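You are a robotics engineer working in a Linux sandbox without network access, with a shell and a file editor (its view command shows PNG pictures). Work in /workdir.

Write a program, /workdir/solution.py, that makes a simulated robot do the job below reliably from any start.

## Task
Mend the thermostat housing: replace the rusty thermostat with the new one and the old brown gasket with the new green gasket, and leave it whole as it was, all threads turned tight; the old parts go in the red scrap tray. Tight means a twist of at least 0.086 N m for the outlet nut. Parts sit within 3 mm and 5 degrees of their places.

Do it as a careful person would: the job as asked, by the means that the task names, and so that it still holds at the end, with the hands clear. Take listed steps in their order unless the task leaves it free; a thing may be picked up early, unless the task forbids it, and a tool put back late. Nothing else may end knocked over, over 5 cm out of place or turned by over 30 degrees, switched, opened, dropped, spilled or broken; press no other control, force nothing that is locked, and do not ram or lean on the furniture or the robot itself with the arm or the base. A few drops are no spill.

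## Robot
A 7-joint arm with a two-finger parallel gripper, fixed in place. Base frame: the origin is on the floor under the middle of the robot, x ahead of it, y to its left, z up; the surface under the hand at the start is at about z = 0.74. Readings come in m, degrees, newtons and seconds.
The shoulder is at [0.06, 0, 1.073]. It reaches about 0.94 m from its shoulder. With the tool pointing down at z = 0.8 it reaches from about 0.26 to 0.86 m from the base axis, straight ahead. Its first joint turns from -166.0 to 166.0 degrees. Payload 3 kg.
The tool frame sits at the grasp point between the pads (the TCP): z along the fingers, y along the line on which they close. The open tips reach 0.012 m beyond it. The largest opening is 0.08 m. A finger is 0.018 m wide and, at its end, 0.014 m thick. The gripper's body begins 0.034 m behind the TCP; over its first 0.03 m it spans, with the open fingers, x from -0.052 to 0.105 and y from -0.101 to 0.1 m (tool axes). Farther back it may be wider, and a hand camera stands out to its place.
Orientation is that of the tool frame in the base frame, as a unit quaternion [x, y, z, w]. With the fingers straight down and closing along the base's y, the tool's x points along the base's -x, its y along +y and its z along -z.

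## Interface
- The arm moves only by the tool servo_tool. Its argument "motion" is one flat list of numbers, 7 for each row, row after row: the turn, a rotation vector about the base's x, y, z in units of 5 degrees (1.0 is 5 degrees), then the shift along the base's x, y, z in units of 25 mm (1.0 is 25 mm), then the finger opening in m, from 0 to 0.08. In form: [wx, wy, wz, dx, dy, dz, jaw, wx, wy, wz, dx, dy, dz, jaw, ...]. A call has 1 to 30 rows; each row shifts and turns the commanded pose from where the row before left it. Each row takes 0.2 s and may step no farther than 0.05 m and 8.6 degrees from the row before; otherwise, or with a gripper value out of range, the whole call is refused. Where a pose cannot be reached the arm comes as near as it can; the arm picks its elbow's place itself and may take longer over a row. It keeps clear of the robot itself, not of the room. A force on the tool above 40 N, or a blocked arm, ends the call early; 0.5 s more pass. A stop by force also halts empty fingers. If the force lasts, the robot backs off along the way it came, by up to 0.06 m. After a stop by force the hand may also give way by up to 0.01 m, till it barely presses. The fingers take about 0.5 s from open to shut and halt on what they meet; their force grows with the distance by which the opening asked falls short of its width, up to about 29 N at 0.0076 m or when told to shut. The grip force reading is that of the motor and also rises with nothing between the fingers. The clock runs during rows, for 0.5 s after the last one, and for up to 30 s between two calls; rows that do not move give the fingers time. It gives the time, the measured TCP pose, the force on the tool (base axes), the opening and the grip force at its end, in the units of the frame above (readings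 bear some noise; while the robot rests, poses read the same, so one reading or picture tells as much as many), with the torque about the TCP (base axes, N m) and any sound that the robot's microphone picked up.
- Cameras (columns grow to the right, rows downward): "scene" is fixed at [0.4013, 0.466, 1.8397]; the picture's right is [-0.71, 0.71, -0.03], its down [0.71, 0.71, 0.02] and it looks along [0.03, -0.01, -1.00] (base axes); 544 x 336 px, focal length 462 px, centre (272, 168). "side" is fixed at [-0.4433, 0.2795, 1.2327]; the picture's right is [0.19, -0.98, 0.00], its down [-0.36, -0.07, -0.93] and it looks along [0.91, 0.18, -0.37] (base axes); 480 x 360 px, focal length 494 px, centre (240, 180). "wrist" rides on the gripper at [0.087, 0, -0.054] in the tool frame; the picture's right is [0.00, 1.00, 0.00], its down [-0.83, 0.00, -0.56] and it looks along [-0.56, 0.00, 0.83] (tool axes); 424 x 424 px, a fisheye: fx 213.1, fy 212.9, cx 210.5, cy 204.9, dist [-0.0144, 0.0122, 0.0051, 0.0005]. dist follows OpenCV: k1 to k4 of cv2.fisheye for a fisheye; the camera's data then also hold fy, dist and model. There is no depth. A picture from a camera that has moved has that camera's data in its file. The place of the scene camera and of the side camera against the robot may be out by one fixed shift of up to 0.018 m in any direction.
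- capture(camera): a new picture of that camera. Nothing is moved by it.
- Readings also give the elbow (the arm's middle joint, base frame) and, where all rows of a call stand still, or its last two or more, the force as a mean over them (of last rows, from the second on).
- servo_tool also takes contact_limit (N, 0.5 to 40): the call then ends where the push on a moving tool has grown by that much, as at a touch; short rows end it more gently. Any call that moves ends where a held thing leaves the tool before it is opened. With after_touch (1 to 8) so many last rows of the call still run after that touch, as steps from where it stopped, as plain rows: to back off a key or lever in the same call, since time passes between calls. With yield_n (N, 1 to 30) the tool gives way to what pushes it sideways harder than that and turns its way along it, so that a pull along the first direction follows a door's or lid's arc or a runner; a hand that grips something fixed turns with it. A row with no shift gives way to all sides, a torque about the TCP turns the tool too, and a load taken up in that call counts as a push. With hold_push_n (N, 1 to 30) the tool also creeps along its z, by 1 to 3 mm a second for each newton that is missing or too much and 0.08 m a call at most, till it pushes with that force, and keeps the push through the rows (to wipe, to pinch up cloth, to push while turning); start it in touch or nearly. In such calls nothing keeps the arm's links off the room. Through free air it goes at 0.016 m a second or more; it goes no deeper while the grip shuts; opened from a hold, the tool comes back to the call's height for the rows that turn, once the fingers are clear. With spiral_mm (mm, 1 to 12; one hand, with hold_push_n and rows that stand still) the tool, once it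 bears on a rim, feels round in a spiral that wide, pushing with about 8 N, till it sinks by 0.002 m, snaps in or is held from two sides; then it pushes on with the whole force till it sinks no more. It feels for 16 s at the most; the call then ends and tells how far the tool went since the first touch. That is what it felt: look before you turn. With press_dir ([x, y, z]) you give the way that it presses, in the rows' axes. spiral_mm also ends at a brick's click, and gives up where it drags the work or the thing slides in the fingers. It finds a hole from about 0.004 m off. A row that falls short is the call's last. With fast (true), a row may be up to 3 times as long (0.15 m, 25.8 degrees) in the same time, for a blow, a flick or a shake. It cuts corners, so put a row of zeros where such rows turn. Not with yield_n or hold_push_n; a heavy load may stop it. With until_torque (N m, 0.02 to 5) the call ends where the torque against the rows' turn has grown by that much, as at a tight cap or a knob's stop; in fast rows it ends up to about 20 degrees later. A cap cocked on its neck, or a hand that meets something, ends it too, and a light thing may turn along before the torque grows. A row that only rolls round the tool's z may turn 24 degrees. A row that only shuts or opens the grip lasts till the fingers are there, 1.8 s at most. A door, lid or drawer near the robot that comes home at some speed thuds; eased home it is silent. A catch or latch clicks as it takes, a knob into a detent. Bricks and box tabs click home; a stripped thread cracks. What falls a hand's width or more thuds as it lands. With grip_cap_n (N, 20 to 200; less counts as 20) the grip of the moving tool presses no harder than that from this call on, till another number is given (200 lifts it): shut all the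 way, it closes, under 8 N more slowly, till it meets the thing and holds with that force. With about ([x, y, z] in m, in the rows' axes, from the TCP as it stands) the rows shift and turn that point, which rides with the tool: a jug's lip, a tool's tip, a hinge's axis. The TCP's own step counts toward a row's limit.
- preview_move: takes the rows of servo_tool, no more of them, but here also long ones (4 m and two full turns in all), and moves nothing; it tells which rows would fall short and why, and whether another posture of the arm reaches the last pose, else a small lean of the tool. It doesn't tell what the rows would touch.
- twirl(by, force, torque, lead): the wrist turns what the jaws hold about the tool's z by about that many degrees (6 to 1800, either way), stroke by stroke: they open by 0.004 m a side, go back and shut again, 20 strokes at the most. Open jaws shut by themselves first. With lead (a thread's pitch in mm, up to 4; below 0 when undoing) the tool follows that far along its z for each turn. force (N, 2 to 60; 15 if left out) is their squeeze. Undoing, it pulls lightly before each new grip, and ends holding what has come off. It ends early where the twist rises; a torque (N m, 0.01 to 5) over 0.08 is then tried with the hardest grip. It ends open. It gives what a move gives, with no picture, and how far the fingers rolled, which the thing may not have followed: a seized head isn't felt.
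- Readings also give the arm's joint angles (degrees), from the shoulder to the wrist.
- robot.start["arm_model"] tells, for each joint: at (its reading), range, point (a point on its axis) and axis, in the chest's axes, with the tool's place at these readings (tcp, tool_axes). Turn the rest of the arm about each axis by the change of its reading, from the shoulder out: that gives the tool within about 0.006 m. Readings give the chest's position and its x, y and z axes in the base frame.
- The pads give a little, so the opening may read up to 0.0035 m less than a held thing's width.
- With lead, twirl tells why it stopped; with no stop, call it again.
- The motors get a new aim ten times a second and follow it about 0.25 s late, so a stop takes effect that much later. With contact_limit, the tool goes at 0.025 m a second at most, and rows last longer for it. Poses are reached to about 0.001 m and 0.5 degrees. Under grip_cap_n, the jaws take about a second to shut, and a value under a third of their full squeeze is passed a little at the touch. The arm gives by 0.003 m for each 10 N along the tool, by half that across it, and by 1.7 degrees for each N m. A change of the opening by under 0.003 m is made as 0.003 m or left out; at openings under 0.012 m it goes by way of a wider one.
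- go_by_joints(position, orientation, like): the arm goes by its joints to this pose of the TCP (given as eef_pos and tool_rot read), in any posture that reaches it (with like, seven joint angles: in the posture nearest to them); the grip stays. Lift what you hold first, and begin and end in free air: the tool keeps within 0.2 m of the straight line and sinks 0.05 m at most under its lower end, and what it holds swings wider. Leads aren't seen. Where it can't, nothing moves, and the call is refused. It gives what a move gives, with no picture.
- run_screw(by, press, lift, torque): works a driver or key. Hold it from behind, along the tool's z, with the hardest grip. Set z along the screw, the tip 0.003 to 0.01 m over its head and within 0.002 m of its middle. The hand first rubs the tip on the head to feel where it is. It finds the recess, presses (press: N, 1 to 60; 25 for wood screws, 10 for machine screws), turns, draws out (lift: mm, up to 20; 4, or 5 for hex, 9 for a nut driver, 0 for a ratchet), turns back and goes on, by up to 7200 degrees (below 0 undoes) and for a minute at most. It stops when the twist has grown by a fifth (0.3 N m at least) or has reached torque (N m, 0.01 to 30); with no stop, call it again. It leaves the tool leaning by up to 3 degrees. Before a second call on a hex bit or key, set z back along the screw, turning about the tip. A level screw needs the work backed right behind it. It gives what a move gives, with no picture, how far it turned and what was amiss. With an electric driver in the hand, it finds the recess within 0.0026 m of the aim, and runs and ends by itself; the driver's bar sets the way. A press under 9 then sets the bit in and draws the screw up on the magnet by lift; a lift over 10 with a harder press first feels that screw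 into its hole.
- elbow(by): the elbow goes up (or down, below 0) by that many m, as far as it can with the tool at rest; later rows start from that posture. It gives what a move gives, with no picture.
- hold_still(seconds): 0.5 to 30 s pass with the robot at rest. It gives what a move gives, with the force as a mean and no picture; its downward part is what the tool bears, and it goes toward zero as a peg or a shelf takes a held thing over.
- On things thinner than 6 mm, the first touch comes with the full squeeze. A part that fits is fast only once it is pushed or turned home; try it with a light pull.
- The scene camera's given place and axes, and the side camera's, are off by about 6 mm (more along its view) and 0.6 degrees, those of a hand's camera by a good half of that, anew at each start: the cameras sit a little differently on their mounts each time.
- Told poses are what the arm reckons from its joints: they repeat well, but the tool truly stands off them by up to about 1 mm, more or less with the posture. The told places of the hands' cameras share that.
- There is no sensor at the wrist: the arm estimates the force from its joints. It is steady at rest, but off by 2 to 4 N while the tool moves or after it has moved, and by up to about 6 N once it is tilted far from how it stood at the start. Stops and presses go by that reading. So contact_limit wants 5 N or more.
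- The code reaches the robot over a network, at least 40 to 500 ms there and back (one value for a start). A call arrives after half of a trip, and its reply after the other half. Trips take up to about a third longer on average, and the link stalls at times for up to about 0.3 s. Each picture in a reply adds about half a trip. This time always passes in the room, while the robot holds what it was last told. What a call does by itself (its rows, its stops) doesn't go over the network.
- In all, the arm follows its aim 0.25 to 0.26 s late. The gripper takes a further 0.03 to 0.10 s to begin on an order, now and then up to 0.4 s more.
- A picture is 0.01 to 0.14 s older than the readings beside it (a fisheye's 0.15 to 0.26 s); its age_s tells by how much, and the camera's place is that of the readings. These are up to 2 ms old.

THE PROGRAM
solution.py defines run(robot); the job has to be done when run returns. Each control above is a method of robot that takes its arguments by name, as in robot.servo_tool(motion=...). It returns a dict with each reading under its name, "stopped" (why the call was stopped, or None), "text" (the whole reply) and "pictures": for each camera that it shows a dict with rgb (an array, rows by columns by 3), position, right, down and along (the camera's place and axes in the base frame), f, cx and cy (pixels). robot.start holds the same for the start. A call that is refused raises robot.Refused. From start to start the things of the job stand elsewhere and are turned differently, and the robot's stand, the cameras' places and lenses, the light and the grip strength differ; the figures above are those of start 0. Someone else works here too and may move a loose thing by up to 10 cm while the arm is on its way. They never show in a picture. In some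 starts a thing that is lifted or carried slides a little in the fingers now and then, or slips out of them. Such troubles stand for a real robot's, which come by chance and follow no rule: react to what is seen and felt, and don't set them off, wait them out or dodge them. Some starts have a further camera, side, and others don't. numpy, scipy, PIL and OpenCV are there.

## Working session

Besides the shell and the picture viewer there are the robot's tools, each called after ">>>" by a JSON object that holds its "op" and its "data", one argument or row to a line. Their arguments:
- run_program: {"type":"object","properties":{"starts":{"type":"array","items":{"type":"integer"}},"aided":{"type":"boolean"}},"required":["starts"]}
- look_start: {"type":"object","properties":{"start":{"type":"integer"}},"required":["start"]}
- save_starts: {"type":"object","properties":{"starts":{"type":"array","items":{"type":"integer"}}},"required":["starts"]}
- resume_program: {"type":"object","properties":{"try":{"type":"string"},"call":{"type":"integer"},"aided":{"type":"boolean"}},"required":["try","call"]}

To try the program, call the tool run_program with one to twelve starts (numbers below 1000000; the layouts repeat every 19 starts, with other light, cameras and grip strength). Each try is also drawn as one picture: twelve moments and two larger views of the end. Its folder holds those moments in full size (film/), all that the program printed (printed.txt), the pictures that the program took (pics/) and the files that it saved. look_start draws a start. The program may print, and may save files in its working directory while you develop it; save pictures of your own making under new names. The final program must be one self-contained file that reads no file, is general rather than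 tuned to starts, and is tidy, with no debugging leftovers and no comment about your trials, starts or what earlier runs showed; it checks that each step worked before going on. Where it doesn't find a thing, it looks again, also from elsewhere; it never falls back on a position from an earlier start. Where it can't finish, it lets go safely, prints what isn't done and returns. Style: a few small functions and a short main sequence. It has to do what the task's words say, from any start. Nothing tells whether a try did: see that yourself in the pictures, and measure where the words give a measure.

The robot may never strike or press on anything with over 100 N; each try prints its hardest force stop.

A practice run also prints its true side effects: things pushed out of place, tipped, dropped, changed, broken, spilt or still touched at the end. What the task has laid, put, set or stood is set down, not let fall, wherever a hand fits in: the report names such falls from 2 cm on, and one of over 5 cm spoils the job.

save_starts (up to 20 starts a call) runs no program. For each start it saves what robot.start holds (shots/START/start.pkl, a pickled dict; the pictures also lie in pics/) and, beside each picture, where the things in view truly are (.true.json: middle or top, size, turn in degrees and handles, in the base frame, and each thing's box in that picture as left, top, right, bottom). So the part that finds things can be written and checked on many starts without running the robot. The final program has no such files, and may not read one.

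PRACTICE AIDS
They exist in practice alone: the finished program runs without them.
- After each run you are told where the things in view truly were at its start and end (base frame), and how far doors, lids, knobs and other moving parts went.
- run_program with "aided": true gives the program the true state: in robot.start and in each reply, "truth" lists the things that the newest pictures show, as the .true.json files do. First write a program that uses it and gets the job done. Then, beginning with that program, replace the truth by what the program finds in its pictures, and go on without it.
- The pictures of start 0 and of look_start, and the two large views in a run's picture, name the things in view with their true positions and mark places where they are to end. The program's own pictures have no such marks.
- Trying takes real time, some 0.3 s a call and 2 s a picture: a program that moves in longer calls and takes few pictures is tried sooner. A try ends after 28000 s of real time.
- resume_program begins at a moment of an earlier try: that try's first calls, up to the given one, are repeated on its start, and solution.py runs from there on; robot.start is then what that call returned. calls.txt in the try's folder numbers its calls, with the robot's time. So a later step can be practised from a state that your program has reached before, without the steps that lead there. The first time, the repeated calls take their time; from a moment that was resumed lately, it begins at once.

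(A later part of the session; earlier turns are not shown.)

```bash
cd /workdir; cat src/c_shapes.py src/d_arm.py
```

```text
# ---------------------------------------------------------------- the things
# Sizes are in mm. A thing's frame has its origin in the middle of its underside and z up when it stands as it
# should. On the housing x points away from the gasket's tab and y along the line through the studs.

DARK, BROWN, GREY = np.array([-0.7, -0.7, -0.7]), np.array([-2.6, 1.2, -0.6]), np.array([-2.2, -0.6, 1.0])
GREEN, BLUE, RED = np.array([-2.5, 2.5, 0.0]), np.array([-2.0, 0.0, 2.0]), np.array([2.0, -2.0, 0.0])
STUD_Y, STUD_TOP, FLANGE_TOP = 52, 94, 70
LEANS = 20  # degrees of tilt up to which a thing counts as standing


class Thing:
    """What a thing looks like, the room it takes, and the ways it can lie, each as (pitch, spins, yaws).

    It looks the same when turned by `period`, and counts as found where its outline matches better than `sure`.
    """

    def __init__(self, name, shape, colour, ways, bulk=None, period=180, sure=0.55):
        self.name, self.shape, self.colour, self.period, self.sure = name, shape, colour, period, sure
        self.bulk = bulk or [solid for outline in shape for solid in outline.solids if solid.planes is not None]
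        self.points = np.vstack([solid.points for solid in self.bulk])
        self.middle = (self.points.min(axis=0) + self.points.max(axis=0)) / 2
        self.radius = np.abs(self.points - self.middle).max()
        self.lies = [[self.resting(frame(yaw=yaw, pitch=pitch, spin=spin), 0.0) for yaw in yaws for spin in spins]
                     for pitch, spins, yaws in ways]

    def foot(self, pose):
        """The height of the thing's lowest point."""
        return apply(pose, self.points)[:, 2].min()

    def resting(self, pose, level):
        return raised(pose, level - self.foot(pose))


def flange(low, high):
    return Solid(lathe((36, low), (36, high)), *[lathe((12, low), (12, high), at=(0, y)) for y in (STUD_Y, -STUD_Y)])


def pipe(radius, length, height, yaw):
    return Solid(apply(frame((0, 0, height * MM), yaw, 90), lathe((radius, 0), (radius, length), sides=12)))


def gasket(name, shade, colour):
    holes = [lathe((24.6, 2))] + [lathe((4.6, 2), at=(0, y)) for y in (STUD_Y, -STUD_Y)]
    sheet = Outline(shade, flange(1, 2.6), Solid(box((-57, -30), (-8.7, 8.7), (1, 2.6))),
                    Solid(box((-57, -54.3), (-8.7, 8.7), (0, 17.5))))
    return Thing(name, [sheet, *[Outline(-shade, Solid(hole)) for hole in holes]], colour,
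                 [(0, [0], range(0, 360, 8)), (-170.5, [0], range(0, 360, 8))], period=360, sure=0.45)


def thermostat(name, new):
    ring = Solid(lathe((25.8, 26.8), (26.8, 27.8), (26.8, 29.7), (25.8, 30.7)))
    cage = Solid(lathe((6, 0), (13, 4), (17, 26), sides=12))
    valve = Solid(lathe((17.3, 30.8), (16, 34.4)))
    bridge = [Solid(box((s * 22, s * 20.5), (-6, 6), [31]), box((s * 9.5, s * 8), (-6, 6), [51])) for s in (1, -1)]
    bridge.append(Solid(box((-9.5, 9.5), (-6, 6), (49.5, 51))))
    if new:
        return Thing(name, [Outline(DARK, ring), Outline(-BLUE, valve), Outline(0.8 * BLUE, *bridge), Outline(None, cage)],
                     lambda light, blue, green: ((light < 0.45) | (blue < -0.3) | (blue > 0.05)) & (blue < 0.4) & (np.abs(green) < 0.45),
                     [(0, [0], range(0, 180, 12)), (61, [0, 60, 120], range(0, 360, 15))], sure=0.5)
    return Thing(name, [Outline(BROWN, ring), Outline(None, cage, Solid(lathe((14, 31), (6, 50), sides=12)))], is_brown,
                 [(0, [0], [0]), (61, [0], range(0, 360, 15))], [ring, cage, *bridge])


def nut(name):
    body = Outline(DARK, Solid(lathe((8.3, 0), (8.3, 1.6), sides=24)), Solid(lathe((7.4, 0), (7.4, 11.8), sides=6)))
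    return Thing(name, [body], lambda light, blue, green: (light < 0.24) & (np.abs(blue) < 0.6),
                 [(0, [0], range(0, 60, 12)), (100, [30], range(0, 360, 15)), (180, [0], range(0, 60, 12))], period=60)


def is_brown(light, blue, green):
    return (light < 0.48) & (green > -0.7) & (blue + green < -0.2)


def is_green(light, blue, green):
    return (green > 0.4) & (green > blue)


def is_table(light, blue, green):
    return (light > 0.4) & (blue < 0.04) & (blue > -0.17) & (np.abs(green + 0.04) < 0.09)


PLATE = Solid(box((-59.2, 59.2), (-84, 84), (0, 6.9)))
BOLTS = [Solid(lathe((8, 6.9), (8, 7.7), (6, 12.5), at=(x, y), sides=20)) for x in (46.9, -46.9) for y in (71.8, -71.8)]
CASTING = [flange(7, 14), Solid(lathe((31, 14), (31, 60), sides=16)), flange(60, FLANGE_TOP), pipe(16, 80, 38, 0),
           pipe(7, 58, 36, -135), pipe(8, 62, 36, 135),
           *[Solid(lathe((4, FLANGE_TOP), (4, STUD_TOP), at=(0, y), sides=12)) for y in (STUD_Y, -STUD_Y)]]
HOUSING = Thing('housing', [Outline(BLUE, PLATE), *[Outline(-BLUE, bolt) for bolt in BOLTS], Outline(None, *CASTING)],
                lambda light, blue, green: (blue > 0.55) & (blue > green + 0.3), [(0, [0], range(0, 180, 8))])
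OUTLET = Thing('water outlet',
               [Outline(GREY, flange(0, 10.2), Solid(lathe((26.3, 10), (26.3, 24), (17, 34.4))),
                        Solid(lathe((17, 34), (17, 70))), Solid(lathe((17, 64.3), (18.5, 70), (17, 74)))),
                Outline(DARK, Solid(lathe((13.2, 74.1))))],
               lambda light, blue, green: (light < 0.85) & (light > 0.25) & (blue > 0.05) & (blue < 0.4) & (np.abs(green) < 0.15),
               [(0, [0], range(0, 180, 8)), (106, [-25, 0, 25], range(0, 360, 10))])
OLD_GASKET, NEW_GASKET = gasket('old gasket', BROWN, is_brown), gasket('new gasket', GREEN, is_green)
OLD_THERMOSTAT, NEW_THERMOSTAT = thermostat('rusty thermostat', False), thermostat('new thermostat', True)
NUTS = {1: nut('left nut'), -1: nut('right nut')}
TRAY = Thing('scrap tray', [Outline(RED, Solid(*[lathe((9.5, 0), (11.7, 28.3), at=(x, y), sides=16) for x in (68, -68) for y in (98, -98)]))],
             lambda light, blue, green: (green < -0.9) & (blue < -0.9), [(0, [0], range(0, 180, 8))],
             [Solid(box((-80, 80), (-110, 110), (0, 4)))]
             + [Solid(box((s * 74, s * 80), (-110, 110), (0, 30))) for s in (1, -1)]
             + [Solid(box((-80, 80), (s * 104, s * 110), (0, 30))) for s in (1, -1)])
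REST = Thing('thermostat rest', [Outline(-BLUE, Solid(box((-35, 35), (-35, 35), (0, 32)))), Outline(DARK, Solid(lathe((20, 32.1))))],
             lambda light, blue, green: (blue < -0.3) & (green > -0.45), [(0, [0], range(0, 90, 8))])
LEAFLET = Thing('leaflet', [Outline(None, Solid(box((0, 193), (-210, 210), [0]), box([135], (-210, 210), [265])))], None, [])

SEATS = {OLD_THERMOSTAT: frame((0, 0, 0.040), 90), NEW_THERMOSTAT: frame((0, 0, 0.040), 90),
         OLD_GASKET: frame((0, 0, 0.070)), NEW_GASKET: frame((0, 0, 0.070)), OUTLET: frame((0, 0, 0.073)),
         **{part: frame((0, side * STUD_Y * MM, 0.083)) for side, part in NUTS.items()}}
LOOK_ALIKES = {NEW_THERMOSTAT: [frame(yaw=spin) for spin in range(0, 180, 20)],
               **dict.fromkeys((OLD_GASKET, NEW_GASKET), [frame((0, 0, 3.6 * MM), pitch=180, spin=180)])}
ASSEMBLY = Thing('housing', [*HOUSING.shape, Outline(None, *[Solid(apply(SEATS[OUTLET], body.points)) for body in OUTLET.bulk])],
                 HOUSING.colour, [(0, [0], range(0, 360, 8))], [PLATE])

# The hand in the tool's frame; a finger's y counts from the face of its pad.
PAD = [Outline(DARK, Solid(box((-10, 10), (0.1, 8.7), (-4.5, 8.3))))]
FINGER = [Solid(box((-9, 9), (0, 14), (-7, 12))), Solid(box((-10, 10), (7, 15), [-5]), box((-10, 10), (17, 28), (-24, -35)))]
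FINGER_SHADOW = [Solid(box((-11, 11), (-1, 15), (-6, 10))), FINGER[1]]
HAND = [Solid(box((-18, 18), (-101, 101), [-34]), box((-32, 32), (-104, 104), (-50, -110))),
        Solid(box((-53, -20), (-35, 35), (-44, -100))),
        Solid(box([105], (-23, 23), [-41]), box([69], (-23, 23), [-65]), box((83, 120), (-23, 23), [-85]), box([119], (-23, 23), [-61])),
        Solid(box((20, 90), (-20, 20), (-72, -110))),
        Solid(lathe((55, -110), (65, -280), sides=12))]


# ---------------------------------------------------------------- the arm

BEND, BEND_BACK = 9, -28  # the wrist's least bend in degrees: as a rule, and where nothing else will do


class Mishap(Exception):
    """A step went wrong in a way that another try may mend."""


class Stuck(Exception):
    """The job cannot be finished."""


def hand_at(xyz, yaw, pitch=0.0):
    """The tool's pose with the fingers down. At yaw 0 they close along y; pitch lifts the camera's side."""
    return frame(xyz, yaw, 180 + pitch)


def fingers(hand, gap, solids):
    return [(solid, hand @ frame(yaw=yaw) @ frame((0, gap / 2, 0))) for yaw in (0, 180) for solid in solids]


class Arm:
    """Moves the tool to poses, and keeps track of the commanded pose and of the grip."""

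    def __init__(self, robot):
        self.robot, self.read = robot, robot.start
        self.shoulder = np.add(robot.start['chest position'], robot.start['arm_model']['point'][1])
        self.aim, self.jaw, self.held_width = self.pose, 0.08, 0.0

    @property
    def pose(self):
        pose = frame(self.read['eef_pos'])
        pose[:3, :3] = Rot.from_quat(self.read['tool_rot']).as_matrix()
        return pose

    @property
    def gap(self):
        return self.read['finger_gap']

    def twist(self, hand):
        """The hand's yaw against the line from the shoulder, counted the way the last joint turns."""
        return wrap(bearing(hand[:3, 1]) - 90 - bearing(hand[:3, 3] - self.shoulder) - 30) + 30

    def posture(self, hand):
        """For a pose of the hand: the distance from shoulder to wrist, and the wrist's bend in degrees."""
        flange = hand[:3, 3] - 0.207 * hand[:3, 2] - self.shoulder
        along = flange @ hand[:3, 2]
        across = np.sqrt(flange @ flange - along ** 2) - 0.088
        stretch = np.hypot(across, along)
        forearm = np.arccos(min((0.0476 + stretch ** 2) / (0.7856 * stretch), 1))
        return stretch, np.degrees(np.arctan2(across, along) - forearm) - 12.1

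    def strain(self, hand, least_bend=BEND):
        """The cost of a pose: small unless the arm nears its full stretch, a straight wrist or the end of its twist."""
        (stretch, bend), twist = self.posture(hand), self.twist(hand)
        if not (0.22 < stretch < 0.707 and bend > least_bend and -112 < twist < 192 and np.hypot(*hand[:2, 3]) > 0.3):
            return np.inf
        return 0.008 * max(22 - bend, 0) + 5 * max(stretch - 0.69, 0) + 2e-4 * abs(twist - 30)

    def between(self, start, goal, step, turn):
        """Poses from start to goal, about a step and a turn apart, kept within reach and off the robot's body."""
        yaws = [self.twist(hand) + bearing(hand[:3, 3] - self.shoulder) for hand in (start, goal)]
        first, last = [Rot.from_matrix((frame(yaw=-yaw) @ hand)[:3, :3]) for yaw, hand in zip(yaws, (start, goal))]
        lean = (last * first.inv()).as_rotvec(degrees=True)
        count = max(apart(start, goal) / step, np.linalg.norm(lean + (yaws[1] - yaws[0]) * UP) / turn, 0.5)
        nearest = min(0.42, np.hypot(*start[:2, 3]), np.hypot(*goal[:2, 3]))
        poses = [start]
        for share in np.linspace(0, 1, int(np.ceil(count)) + 1)[1:]:
            pose = frame(start[:3, 3] + share * (goal - start)[:3, 3], yaws[0] + share * (yaws[1] - yaws[0]))
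            pose[:3, :3] = pose[:3, :3] @ (Rot.from_rotvec(share * lean, degrees=True) * first).as_matrix()
            outward = max(nearest - np.hypot(*pose[:2, 3]), 0) - 1.2 * max(self.posture(pose)[0] - 0.709, 0)
            poses.append(moved(pose, outward * heading(bearing(pose[:3, 3]))))
        return poses

    def row(self, start, goal, share=1.0):
        turn = Rot.from_matrix(goal[:3, :3] @ start[:3, :3].T).as_rotvec(degrees=True)
        return [*(share * turn / 5), *(share * (goal - start)[:3, 3] / 0.025), self.jaw]

    def rows(self, goal=None, jaw=None, step=0.03, turn=7.5):
        """The rows that lead on from the commanded pose to the goal."""
        self.jaw = self.jaw if jaw is None else jaw
        poses = self.between(self.aim, self.aim if goal is None else goal, step, turn)
        self.aim = poses[-1]
        return [self.row(start, end) for start, end in zip(poses, poses[1:])]

    def run(self, rows, **options):
        """Run rows. Returns whether they ended at a touch; any other stop, or a lost part, is a mishap."""
        for first in range(0, len(rows), 30):
            motion = [float(number) for row in rows[first:first + 30] for number in row]
            self.read = self.robot.servo_tool(motion=motion, **options)
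            short = 'out of reach' in self.read['text']
            if short or self.read['stopped']:
                self.aim = self.pose
                break
        self.check_grip()
        if short or self.read['stopped'] and 'contact_limit' not in options:
            raise Mishap(self.read['stopped'] or 'the arm fell short of its goal')
        return bool(self.read['stopped'])

    def check_grip(self):
        if self.gap < self.held_width / 2:
            self.held_width = 0.0
            raise Mishap('the part slipped out of the fingers')

    def move(self, goal=None, jaw=None, **pace):
        self.run(self.rows(goal, jaw, **pace))

    def touch(self, goal, step=0.0015):
        """Go slowly toward the goal. Returns whether something was met on the way."""
        return self.run(self.rows(goal, step=step), contact_limit=6)

    def correction(self):
        """A row that takes up most of the gap between the measured and the wanted pose."""
        if apart(self.pose, self.aim) > 0.015:
            self.aim = self.pose
            raise Mishap('the arm fell short of its goal')
        return [self.row(self.pose, self.aim, 0.8)]

    def settle(self):
        """Bring the free hand exactly to the wanted pose."""
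        for _ in range(4):
            error = np.array(self.row(self.pose, self.aim))
            if np.abs(error[:3]).max() * 5 < 0.25 and np.abs(error[3:6]).max() * 0.025 < 0.3 * MM:
                break
            self.run(self.correction())

    def unwind(self, height):
        """If the wrist has turned over, go by the joints to that height in the usual posture."""
        joints, out = self.read['joint angles'], bearing(self.pose[:3, 3] - self.shoulder)
        if abs(joints[4]) > 110 or joints[5] < 0:
            hand = hand_at(0.5 * heading(out) + height * UP, out)
            self.read = self.robot.go_by_joints(position=hand[:3, 3].tolist(), like=[out, -15, 0, 135, 0, 55, 0],
                                                orientation=Rot.from_matrix(hand[:3, :3]).as_quat().tolist())
            self.aim = self.pose

    def release(self, opening):
        self.held_width = 0.0
        self.move(jaw=opening)

    def wait(self, seconds):
        self.read = self.robot.hold_still(seconds=seconds)
        self.check_grip()

    def picture(self):
        """A picture from the hand, taken once the arm has come to rest."""
        self.wait(0.5)
        return self.robot.capture(camera='wrist')['pictures']['wrist']
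```

```bash
cd /workdir; cat src/e_bench.py
```

```text
# ---------------------------------------------------------------- the bench

def surface_points(solid, spacing):
    """Points along the lines between a body's corners."""
    points = [solid.points]
    for start, end in itertools.combinations(solid.points, 2):
        points.append(np.linspace(start, end, int(np.linalg.norm(end - start) / spacing) + 2))
    points = np.vstack(points)
    points = points[solid.distance(points) > -0.5 * MM]
    return points[np.unique(np.round(points / (spacing / 2)), axis=0, return_index=True)[1]]


SKIN = {solid: surface_points(solid, min(solid.radius / 6, 0.03 if solid is HAND[-1] else 0.012)) for solid in HAND + FINGER}


def distance(bodies, others):
    """The least distance between two sets of placed solids, up to 0.03 m."""
    least = 0.03
    if bodies and others:
        ours, theirs = [np.array([(*apply(pose, body.middle), body.radius) for body, pose in group]) for group in (bodies, others)]
        gaps = np.linalg.norm(ours[:, None, :3] - theirs[:, :3], axis=2) - ours[:, 3:] - theirs[:, 3]
        for i, j in np.argwhere(gaps < least):
            (one, here), (other, there) = bodies[i], others[j]
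            across = inverse(there) @ here
            least = min(least, other.distance(apply(across, SKIN.get(one, one.points))).min(),
                        one.distance(apply(inverse(across), other.points)).min())
    return least


def lowest(bodies):
    return min(apply(pose, body.points)[:, 2].min() for body, pose in bodies)


def placed(thing, pose):
    return [(solid, pose) for solid in thing.bulk]


# Where the hand stands for pictures of the whole bench, as x, y and yaw against the housing.
STATIONS = [[(-0.07, 0, 0), (-0.05, 0.22, 0), (-0.05, -0.25, 0)], [(0, -0.15, 120), (0, 0.1, 150), (0, 0.1, -70)],
            [(-0.2, -0.2, 0), (-0.2, 0, 0), (-0.2, 0.2, 0)]]


class Bench:
    """What is known of the bench: where each thing was last seen, what the hand holds, and how its camera sits."""

    GRID = 0.005

    def __init__(self, robot):
        self.arm = Arm(robot)
        self.mount = np.zeros(6)
        self.table = 0.74
        self.places = {}
        self.load = None
        self.failed = []
        self.corner, self.bare = None, None

    @property
    def housing(self):
        return self.places[HOUSING]

    def seat(self, part):
        return self.housing @ SEATS[part]

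    def seated(self, part):
        """Whether the part was last seen in its place on the housing."""
        if part not in self.places:
            return False
        off = inverse(self.seat(part)) @ self.places[part]
        turned = wrap(bearing(off[:3, 0]), part.period)
        return np.linalg.norm(off[:3, 3]) < 0.003 and tilt(off) < 4 and abs(turned) < 5

    def bodies(self, *but):
        return [body for thing, pose in self.places.items() if thing not in but for body in placed(thing, pose)]

    def room(self, hand, gap, *but):
        """How much room the hand has in that pose. The fingers need less than its body, so theirs counts fourfold."""
        body, tips, others = [(solid, hand) for solid in HAND], fingers(hand, gap, FINGER), self.bodies(*but)
        if lowest(tips) < self.table + 0.5 * MM:
            return 0.0
        return min(distance(body, others), lowest(body) - self.table, 4 * distance(tips, others))

    def passes(self, hand):
        """Whether the hand and its load can move through that pose well clear of everything."""
        part, _, grip = self.load or (None, None, None)
        bodies = [(solid, hand) for solid in HAND] + fingers(hand, self.arm.held_width or self.arm.jaw, FINGER)
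        others = self.bodies(part)
        if part:
            bodies += placed(part, hand @ grip)
        elif HOUSING in self.places and not self.seated(OUTLET):
            others += placed(OUTLET, raised(self.seat(OUTLET), 0.005))
        return min(distance(bodies, others), lowest(bodies) - self.table) > (0.025 if part else 0.018)

    def travel(self, goal):
        """Go to the goal through the air: a load no higher than it need be, the empty hand over all loose things."""
        arm = self.arm
        path = arm.between(arm.aim, goal, 0.02, 7.5)
        low = min(arm.aim[2, 3], goal[2, 3])
        if not self.load and np.linalg.norm((goal - arm.aim)[:2, 3]) > 0.03:
            low = max(low, self.table + 0.11)
        bend = BEND_BACK if self.load and min(arm.posture(hand)[1] for hand in (arm.aim, goal)) < BEND else BEND
        columns = [[raised(pose, z - pose[2, 3]) for z in np.arange(low, self.table + 0.3, 0.005)] for pose in path]
        heights = np.array([next((hand[2, 3] for hand in column if arm.posture(hand)[1] > bend and self.passes(hand)),
                                 self.table + 0.3) for column in columns])
        heights = ndimage.maximum_filter1d(heights, 3)
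        heights[0], heights[-1] = max(heights[0], arm.aim[2, 3]), max(heights[-1], goal[2, 3])
        heights = np.minimum(np.maximum.accumulate(heights), np.maximum.accumulate(heights[::-1])[::-1])
        for i in [*range(1, len(path)), *range(len(path) - 1, 0, -1)]:
            heights[i - 1:i + 1] = np.maximum(heights[i - 1:i + 1], heights[i - 1:i + 1].max() - 0.02)
        stops = [raised(pose, z - pose[2, 3]) for pose, z in zip(path, heights)] + [goal]
        arm.run([row for stop in stops for row in arm.rows(stop, turn=8.4)])

    def look(self, hand=None):
        if hand is not None:
            self.travel(hand)
        return View(self.arm.picture(), self.mount, self.arm.pose, self.arm.gap)

    def overview(self, point, yaw, height=0.3):
        """A picture from high over a point, or from as near to it as the arm comes."""
        out = unit((point - self.arm.shoulder) * [1, 1, 0])
        for back in np.r_[np.arange(0, 0.4, 0.02), -np.arange(0, 0.2, 0.02)]:
            hand = hand_at([*(point - back * out)[:2], self.table + height], yaw)
            if self.arm.strain(hand) < np.inf and self.passes(hand):
                return self.look(hand)
        return self.look()

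    def overviews(self, stations):
        return [self.overview(apply(self.housing, (x, y, 0)), bearing(self.housing[:3, 0]) + turn) for x, y, turn in stations]

    def cells(self, points):
        """The indices of points in the map of the bare table."""
        index = np.rint((np.asarray(points)[..., :2] - self.corner) / self.GRID).astype(int)
        return tuple(np.moveaxis(index.clip(0, len(self.bare) - 1), -1, 0))

    def map_table(self, views):
        """Note where any of the views shows bare table."""
        self.corner = self.housing[:2, 3] - 0.7
        steps = np.arange(0, 1.4, self.GRID)
        points = np.array([(*(self.corner + step), self.table) for step in itertools.product(steps, steps)])
        bare = np.zeros(len(points), bool)
        for view in views:
            pixels = view.project(points)
            shown = view.shows(pixels)
            bare[shown] |= view.mask(is_table)[tuple(np.rint(pixels[shown]).astype(int).T[::-1])]
        patches = ndimage.label(ndimage.binary_opening(bare.reshape(len(steps), -1), iterations=2))[0]
        self.bare = patches == np.bincount(patches[patches > 0]).argmax()

    def find_leaflet(self):
        """The leaflet's foot is a long straight edge behind the housing, with bare table before it and beside it."""
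        span = np.linspace(-0.2, 0.2, 21)
        before = [(-0.008, y, 0) for y in span] + [(x, y, 0) for x in (0.01, 0.02, 0.03) for y in (-0.22, 0.22)]
        behind = [(x, y, 0) for x in (0.008, 0.04) for y in span]
        shifts = apply(self.housing, [(x, y, 0) for x in np.arange(0.07, 0.4, 0.005) for y in np.arange(-0.4, 0.4, 0.01)])
        most = 0.6
        for yaw in bearing(self.housing[:3, 0]) + np.arange(-44, 45, 2):
            clear, covered = [self.bare[self.cells(shifts[:, None] + apply(frame(yaw=yaw), points))].mean(axis=1)
                              for points in (before, behind)]
            score = clear - covered - 0.3 * np.linalg.norm(shifts - self.housing[:3, 3], axis=1) + 0.1
            if score.max() > most:
                most, self.places[LEAFLET] = score.max(), frame(shifts[score.argmax()], yaw)

    def free_spots(self, part, near, space, count=12):
        """Points on the bare table with about that much space round them, each with a cost, the best first."""
        spots = apply(self.housing, [(x, y, 0) for x in np.arange(-0.3, 0.16, 0.02) for y in np.arange(-0.44, 0.45, 0.02)])
        spaces = self.GRID * ndimage.distance_transform_edt(self.bare)[self.cells(spots)]
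        for thing, pose in self.places.items():
            if thing is not part and thing is not LEAFLET:
                rim = apply(pose, thing.points)[:, :2]
                keep_off = 0.03 if thing in (NEW_GASKET, NEW_THERMOSTAT) else 0.0
                spaces = np.minimum(spaces, cKDTree(rim).query(spots[:, :2])[0] - keep_off)
        costs = np.linalg.norm(spots - near, axis=1) + 5 * (space - spaces).clip(0)
        costs += 5 * (np.abs(np.linalg.norm((spots - self.arm.shoulder)[:, :2], axis=1) - 0.59) - 0.13).clip(0)
        return [(costs[i] - costs.min(), spots[i]) for i in costs.argsort()[:count] if spaces[i] > part.radius + 0.01]

    def sightings(self, thing, views, last=None, within=9.0):
        """The poses in which the views may show the thing, as (match, pose), the best first."""
        screens = self.bodies(thing)
        starts = [] if last is None else [last]
        if thing in SEATS:
            starts.append(self.seat(thing))
        yaw = 0.0 if last is None else bearing(last[:3, 0])
        for view in views:
            for pixel in blobs(thing, view, self.table, screens):
                for level in self.levels(view, pixel, screens):
                    point = view.on_level(pixel, level)
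                    if np.linalg.norm(point[:2]) < 1.1 and (last is None or np.linalg.norm(point - last[:3, 3]) < within):
                        starts += guesses(thing, view, pixel, level, yaw)
        found = []
        for start in starts:
            showing = [view for view in views if view.shows(view.project(apply(start, [thing.middle])))[0]]
            if not showing:
                continue
            rise, lean = (0, 0) if thing in (TRAY, REST) else (1, 1) if len(showing) == 1 else (5, 8 if tilt(start) > 5 else 3)
            match, pose = track(thing.shape, start, showing, (8, 8, rise, lean, lean, 8), screens, (7, 4, 2, 2))
            match *= min(max(colour_share(thing, pose, view) for view in showing) / 0.3, 1)
            if thing.foot(pose) > self.table - 0.008 and not self.twin_at(thing, pose):
                found.append((match + 0.03 * (start is last) - 0.05 * (len(views) - len(showing)), pose))
        return sorted(found, key=lambda entry: -entry[0])

    def twin_at(self, thing, pose):
        """Whether another thing of the same build is known to be there."""
        return any(np.linalg.norm(apply(at, other.middle) - apply(pose, thing.middle)) < 0.012
                   for other, at in self.places.items() if other is not thing and abs(other.radius - thing.radius) < MM)

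    def levels(self, view, pixel, screens):
        """The heights on which something seen at this pixel may rest: the table, or what stands in the way."""
        point = view.on_level(pixel, self.table)[None]
        leaflet = placed(LEAFLET, self.places[LEAFLET]) if LEAFLET in self.places else []
        if view.blocked(point, leaflet + view.fingers)[0] < 0.93:
            return []
        rise = (view.pose[2, 3] - self.table) * max(1 - view.blocked(point, screens)[0], 0)
        return [self.table, self.table + rise] if rise > 0.006 else [self.table + rise]

    def viewpoints(self, thing, pose):
        """Two poses of the hand from which its camera sees the thing from near by and from different sides."""
        middle, top = apply(pose, thing.middle), apply(pose, thing.points)[:, 2].max()
        low = max(top, self.table + 0.065)
        out = middle - self.arm.shoulder
        options = []
        for turn in range(-90, 181, 30):
            offsets = itertools.product((0.03, 0.05, 0.08, 0.12, 0.16), (0, 0.04, 0.08, 0.14))
            for cost, lift, back in sorted((z + x * (2.5 if abs(turn) > 30 else 0.6), z, x) for z, x in offsets):
                hand = hand_at([*(middle[:2] - back * unit(out[:2])), low + lift], bearing(out) + turn)
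                if self.arm.strain(hand) < np.inf and self.passes(hand):
                    eye = apply(hand, (0.087, 0, -0.054))
                    hidden = any(body.entry(apply(inverse(at), eye), apply(inverse(at), [[*middle[:2], top]]))[0] < 0.9
                                 for body, at in self.bodies(thing) + fingers(hand, self.arm.jaw, FINGER))
                    options.append((cost + 0.2 * hidden + 2e-4 * abs(turn - self.arm.twist(self.arm.aim)), turn, hand))
                    break
        if not options:
            return []
        first = min(options, key=lambda option: option[0])
        second = min(options, key=lambda option: option[0] + 2e-3 * max(90 - abs(option[1] - first[1]), 0))
        return [first[2], second[2]]

    def inspect(self, thing, pose, trust=0.0):
        """Look at the thing closely from two sides and follow it if it has moved. None if it is not about there.

        Right at the given pose its match may fall short by `trust`.
        """
        for bonus in (trust, 0, 0):
            self.places[thing] = pose
            views = [self.look(hand) for hand in self.viewpoints(thing, pose)]
            match, seen = (self.sightings(thing, views, pose, 0.06) + [(0, pose)])[0]
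            if thing in LOOK_ALIKES and match > thing.sure - 0.2:
                others = [track(thing.shape, seen @ other, views, (1, 1, 2, 3, 3, 10), self.bodies(thing), (4, 2, 2))
                          for other in LOOK_ALIKES[thing]]
                match, seen = max([(match, seen), *others], key=lambda entry: entry[0] - 0.02 * (tilt(entry[1]) > 90))
            if match + bonus * (apart(seen, pose) < 0.004) > thing.sure and apart(seen, pose) < 0.04:
                self.places[thing] = self.squared(thing, seen, pose)
                return self.places[thing]
            match, pose = (self.sightings(thing, views[-1:], pose, 0.2) + [(0, pose)])[0]
            if match < thing.sure - 0.1:
                break
        del self.places[thing]
        return None

    def squared(self, thing, pose, last):
        """Of the thing's look-alike turns take that nearest the last, and set it level if it stands so."""
        yaw = bearing(pose[:3, 0])
        like = bearing(last[:3, 0]) + wrap(yaw - bearing(last[:3, 0]), thing.period)
        if tilt(pose) > min(LEANS, 0.2 / thing.radius):
            return pose @ frame(yaw=like - yaw) if tilt(pose) < LEANS else pose
        level = frame((0, 0, self.table if abs(pose[2, 3] - self.table) < 0.003 else pose[2, 3]), like)
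        level[:2, 3] = (apply(pose, thing.middle) - apply(level, thing.middle))[:2]
        return level

    def find(self, thing):
        """The thing's pose: where it was last, or else where a search finds it."""
        if thing not in self.places:
            return self.search(thing, self.housing[:3, 3])
        last = self.places[thing]
        self.arm.move(jaw=0.08 if self.room(self.arm.aim, 0.08) > 0.02 else None)
        pose = self.inspect(thing, last, 0.15)
        return self.search(thing, last[:3, 3]) if pose is None else pose

    def search(self, thing, near):
        """Look for the thing from above, first round a point and then all over the bench."""
        out = bearing(near - self.arm.shoulder)
        for stations in [None, *STATIONS]:
            views = self.overviews(stations) if stations else [self.overview(near, out + turn, 0.2) for turn in (0, 120)]
            tried = []
            for match, guess in self.sightings(thing, views):
                if match > thing.sure - 0.15 and len(tried) < 3 and all(apart(guess, other) > 0.03 for other in tried):
                    tried.append(guess)
                    if self.inspect(thing, guess) is not None:
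                        return self.places[thing]
        raise Stuck(f'the {thing.name} was not found')


def find_housing(bench):
    """Find the blue plate in the first pictures, or else by a sweep, and confirm it from above."""
    arm = bench.arm
    hints = [hint for picture in arm.robot.start['pictures'].values() for hint in bench.sightings(ASSEMBLY, [View(picture)])]
    points = [pose[:3, 3] for match, pose in sorted(hints, key=lambda hint: -hint[0])[:2] if match > 0.35]
    for point in points + [0.65 * heading(yaw) for yaw in (45, 0, 90, -45, -90)]:
        out = bearing(point - arm.shoulder)
        for match, pose in bench.sightings(ASSEMBLY, [bench.overview(point - 0.07 * heading(out), out)])[:1]:
            if match > 0.45:
                out = bearing(pose[:3, 3] - arm.shoulder)
                return frame([*pose[:2, 3], bench.table], out + wrap(bearing(pose[:3, 0]) - out, 180))
    raise Stuck('the housing was not found')


def calibrate(bench, views):
    """Find the housing's pose and the camera's true place on the hand together, from the plate, nuts, neck and pads."""
    start = bench.housing
    marks = [(HOUSING.shape, np.eye(4), HOUSING), (OUTLET.shape[1:], SEATS[OUTLET], OUTLET),
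             *[(part.shape, SEATS[part], part) for part in NUTS.values()]]
    sights = []
    for i, view in enumerate(views):
        def camera(numbers, view=view):
            return inverse(view.mounted(numbers[6:12]))

        def housing(numbers, i=i):
            return nudged(start, numbers[:6] + np.r_[numbers[12 + 3 * i:15 + 3 * i], 0, 0, 0])

        sights += [(view, shape, lambda x, at=at, camera=camera, housing=housing: camera(x) @ housing(x) @ at,
                    view.fingers + bench.bodies(thing)) for shape, at, thing in marks]
        sights += [(view, pad, lambda x, at=at, camera=camera: camera(x) @ at, [])
                   for pad, at in fingers(view.hand, view.gap, [PAD])]
    spread = [0.01, 0.01, 0.002, 0, 0, 3] + [0.0035] * 3 + [0.35] * 3 + [0.2 * MM] * 3 * len(views)
    numbers, match = fit_edges(sights, spread, (14, 9, 5, 3, 2, 2))
    if match < 0.5:
        raise Stuck('the housing does not look as it should')
    bench.mount = numbers[6:12]
    for view in views:
        view.pose = view.mounted(bench.mount)
    return nudged(start, numbers[:6])


def survey(bench):
    """Find the housing exactly, the other things roughly, and where the table is bare."""
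    def note(housing):
        bench.places[HOUSING], bench.table = housing, housing[2, 3]
        bench.places.update({part: bench.seat(part) for part in (OLD_THERMOSTAT, OLD_GASKET, OUTLET, *NUTS.values())})

    bench.places.clear()
    note(find_housing(bench))
    bench.arm.move(jaw=0.03)
    wide = bench.overviews(STATIONS[0])
    bench.map_table(wide)
    bench.find_leaflet()
    close = [bench.look(bench.housing @ hand_at((0, y, 0.19), yaw, pitch))
             for y, yaw, pitch in ((0.03, -75, -10), (0, 0, 0), (-0.03, 90, -15), (0, 165, 0))]
    note(calibrate(bench, close + wide))
    bench.map_table(wide + close)
    bench.find_leaflet()
    for thing in (TRAY, REST, NEW_GASKET, NEW_THERMOSTAT):
        for match, pose in bench.sightings(thing, wide)[:1]:
            if match > thing.sure - 0.15:
                bench.places[thing] = bench.squared(thing, pose, pose)
    for thing in (TRAY, NEW_GASKET, NEW_THERMOSTAT):
        if thing not in bench.places:
            bench.find(thing)
    return True
```

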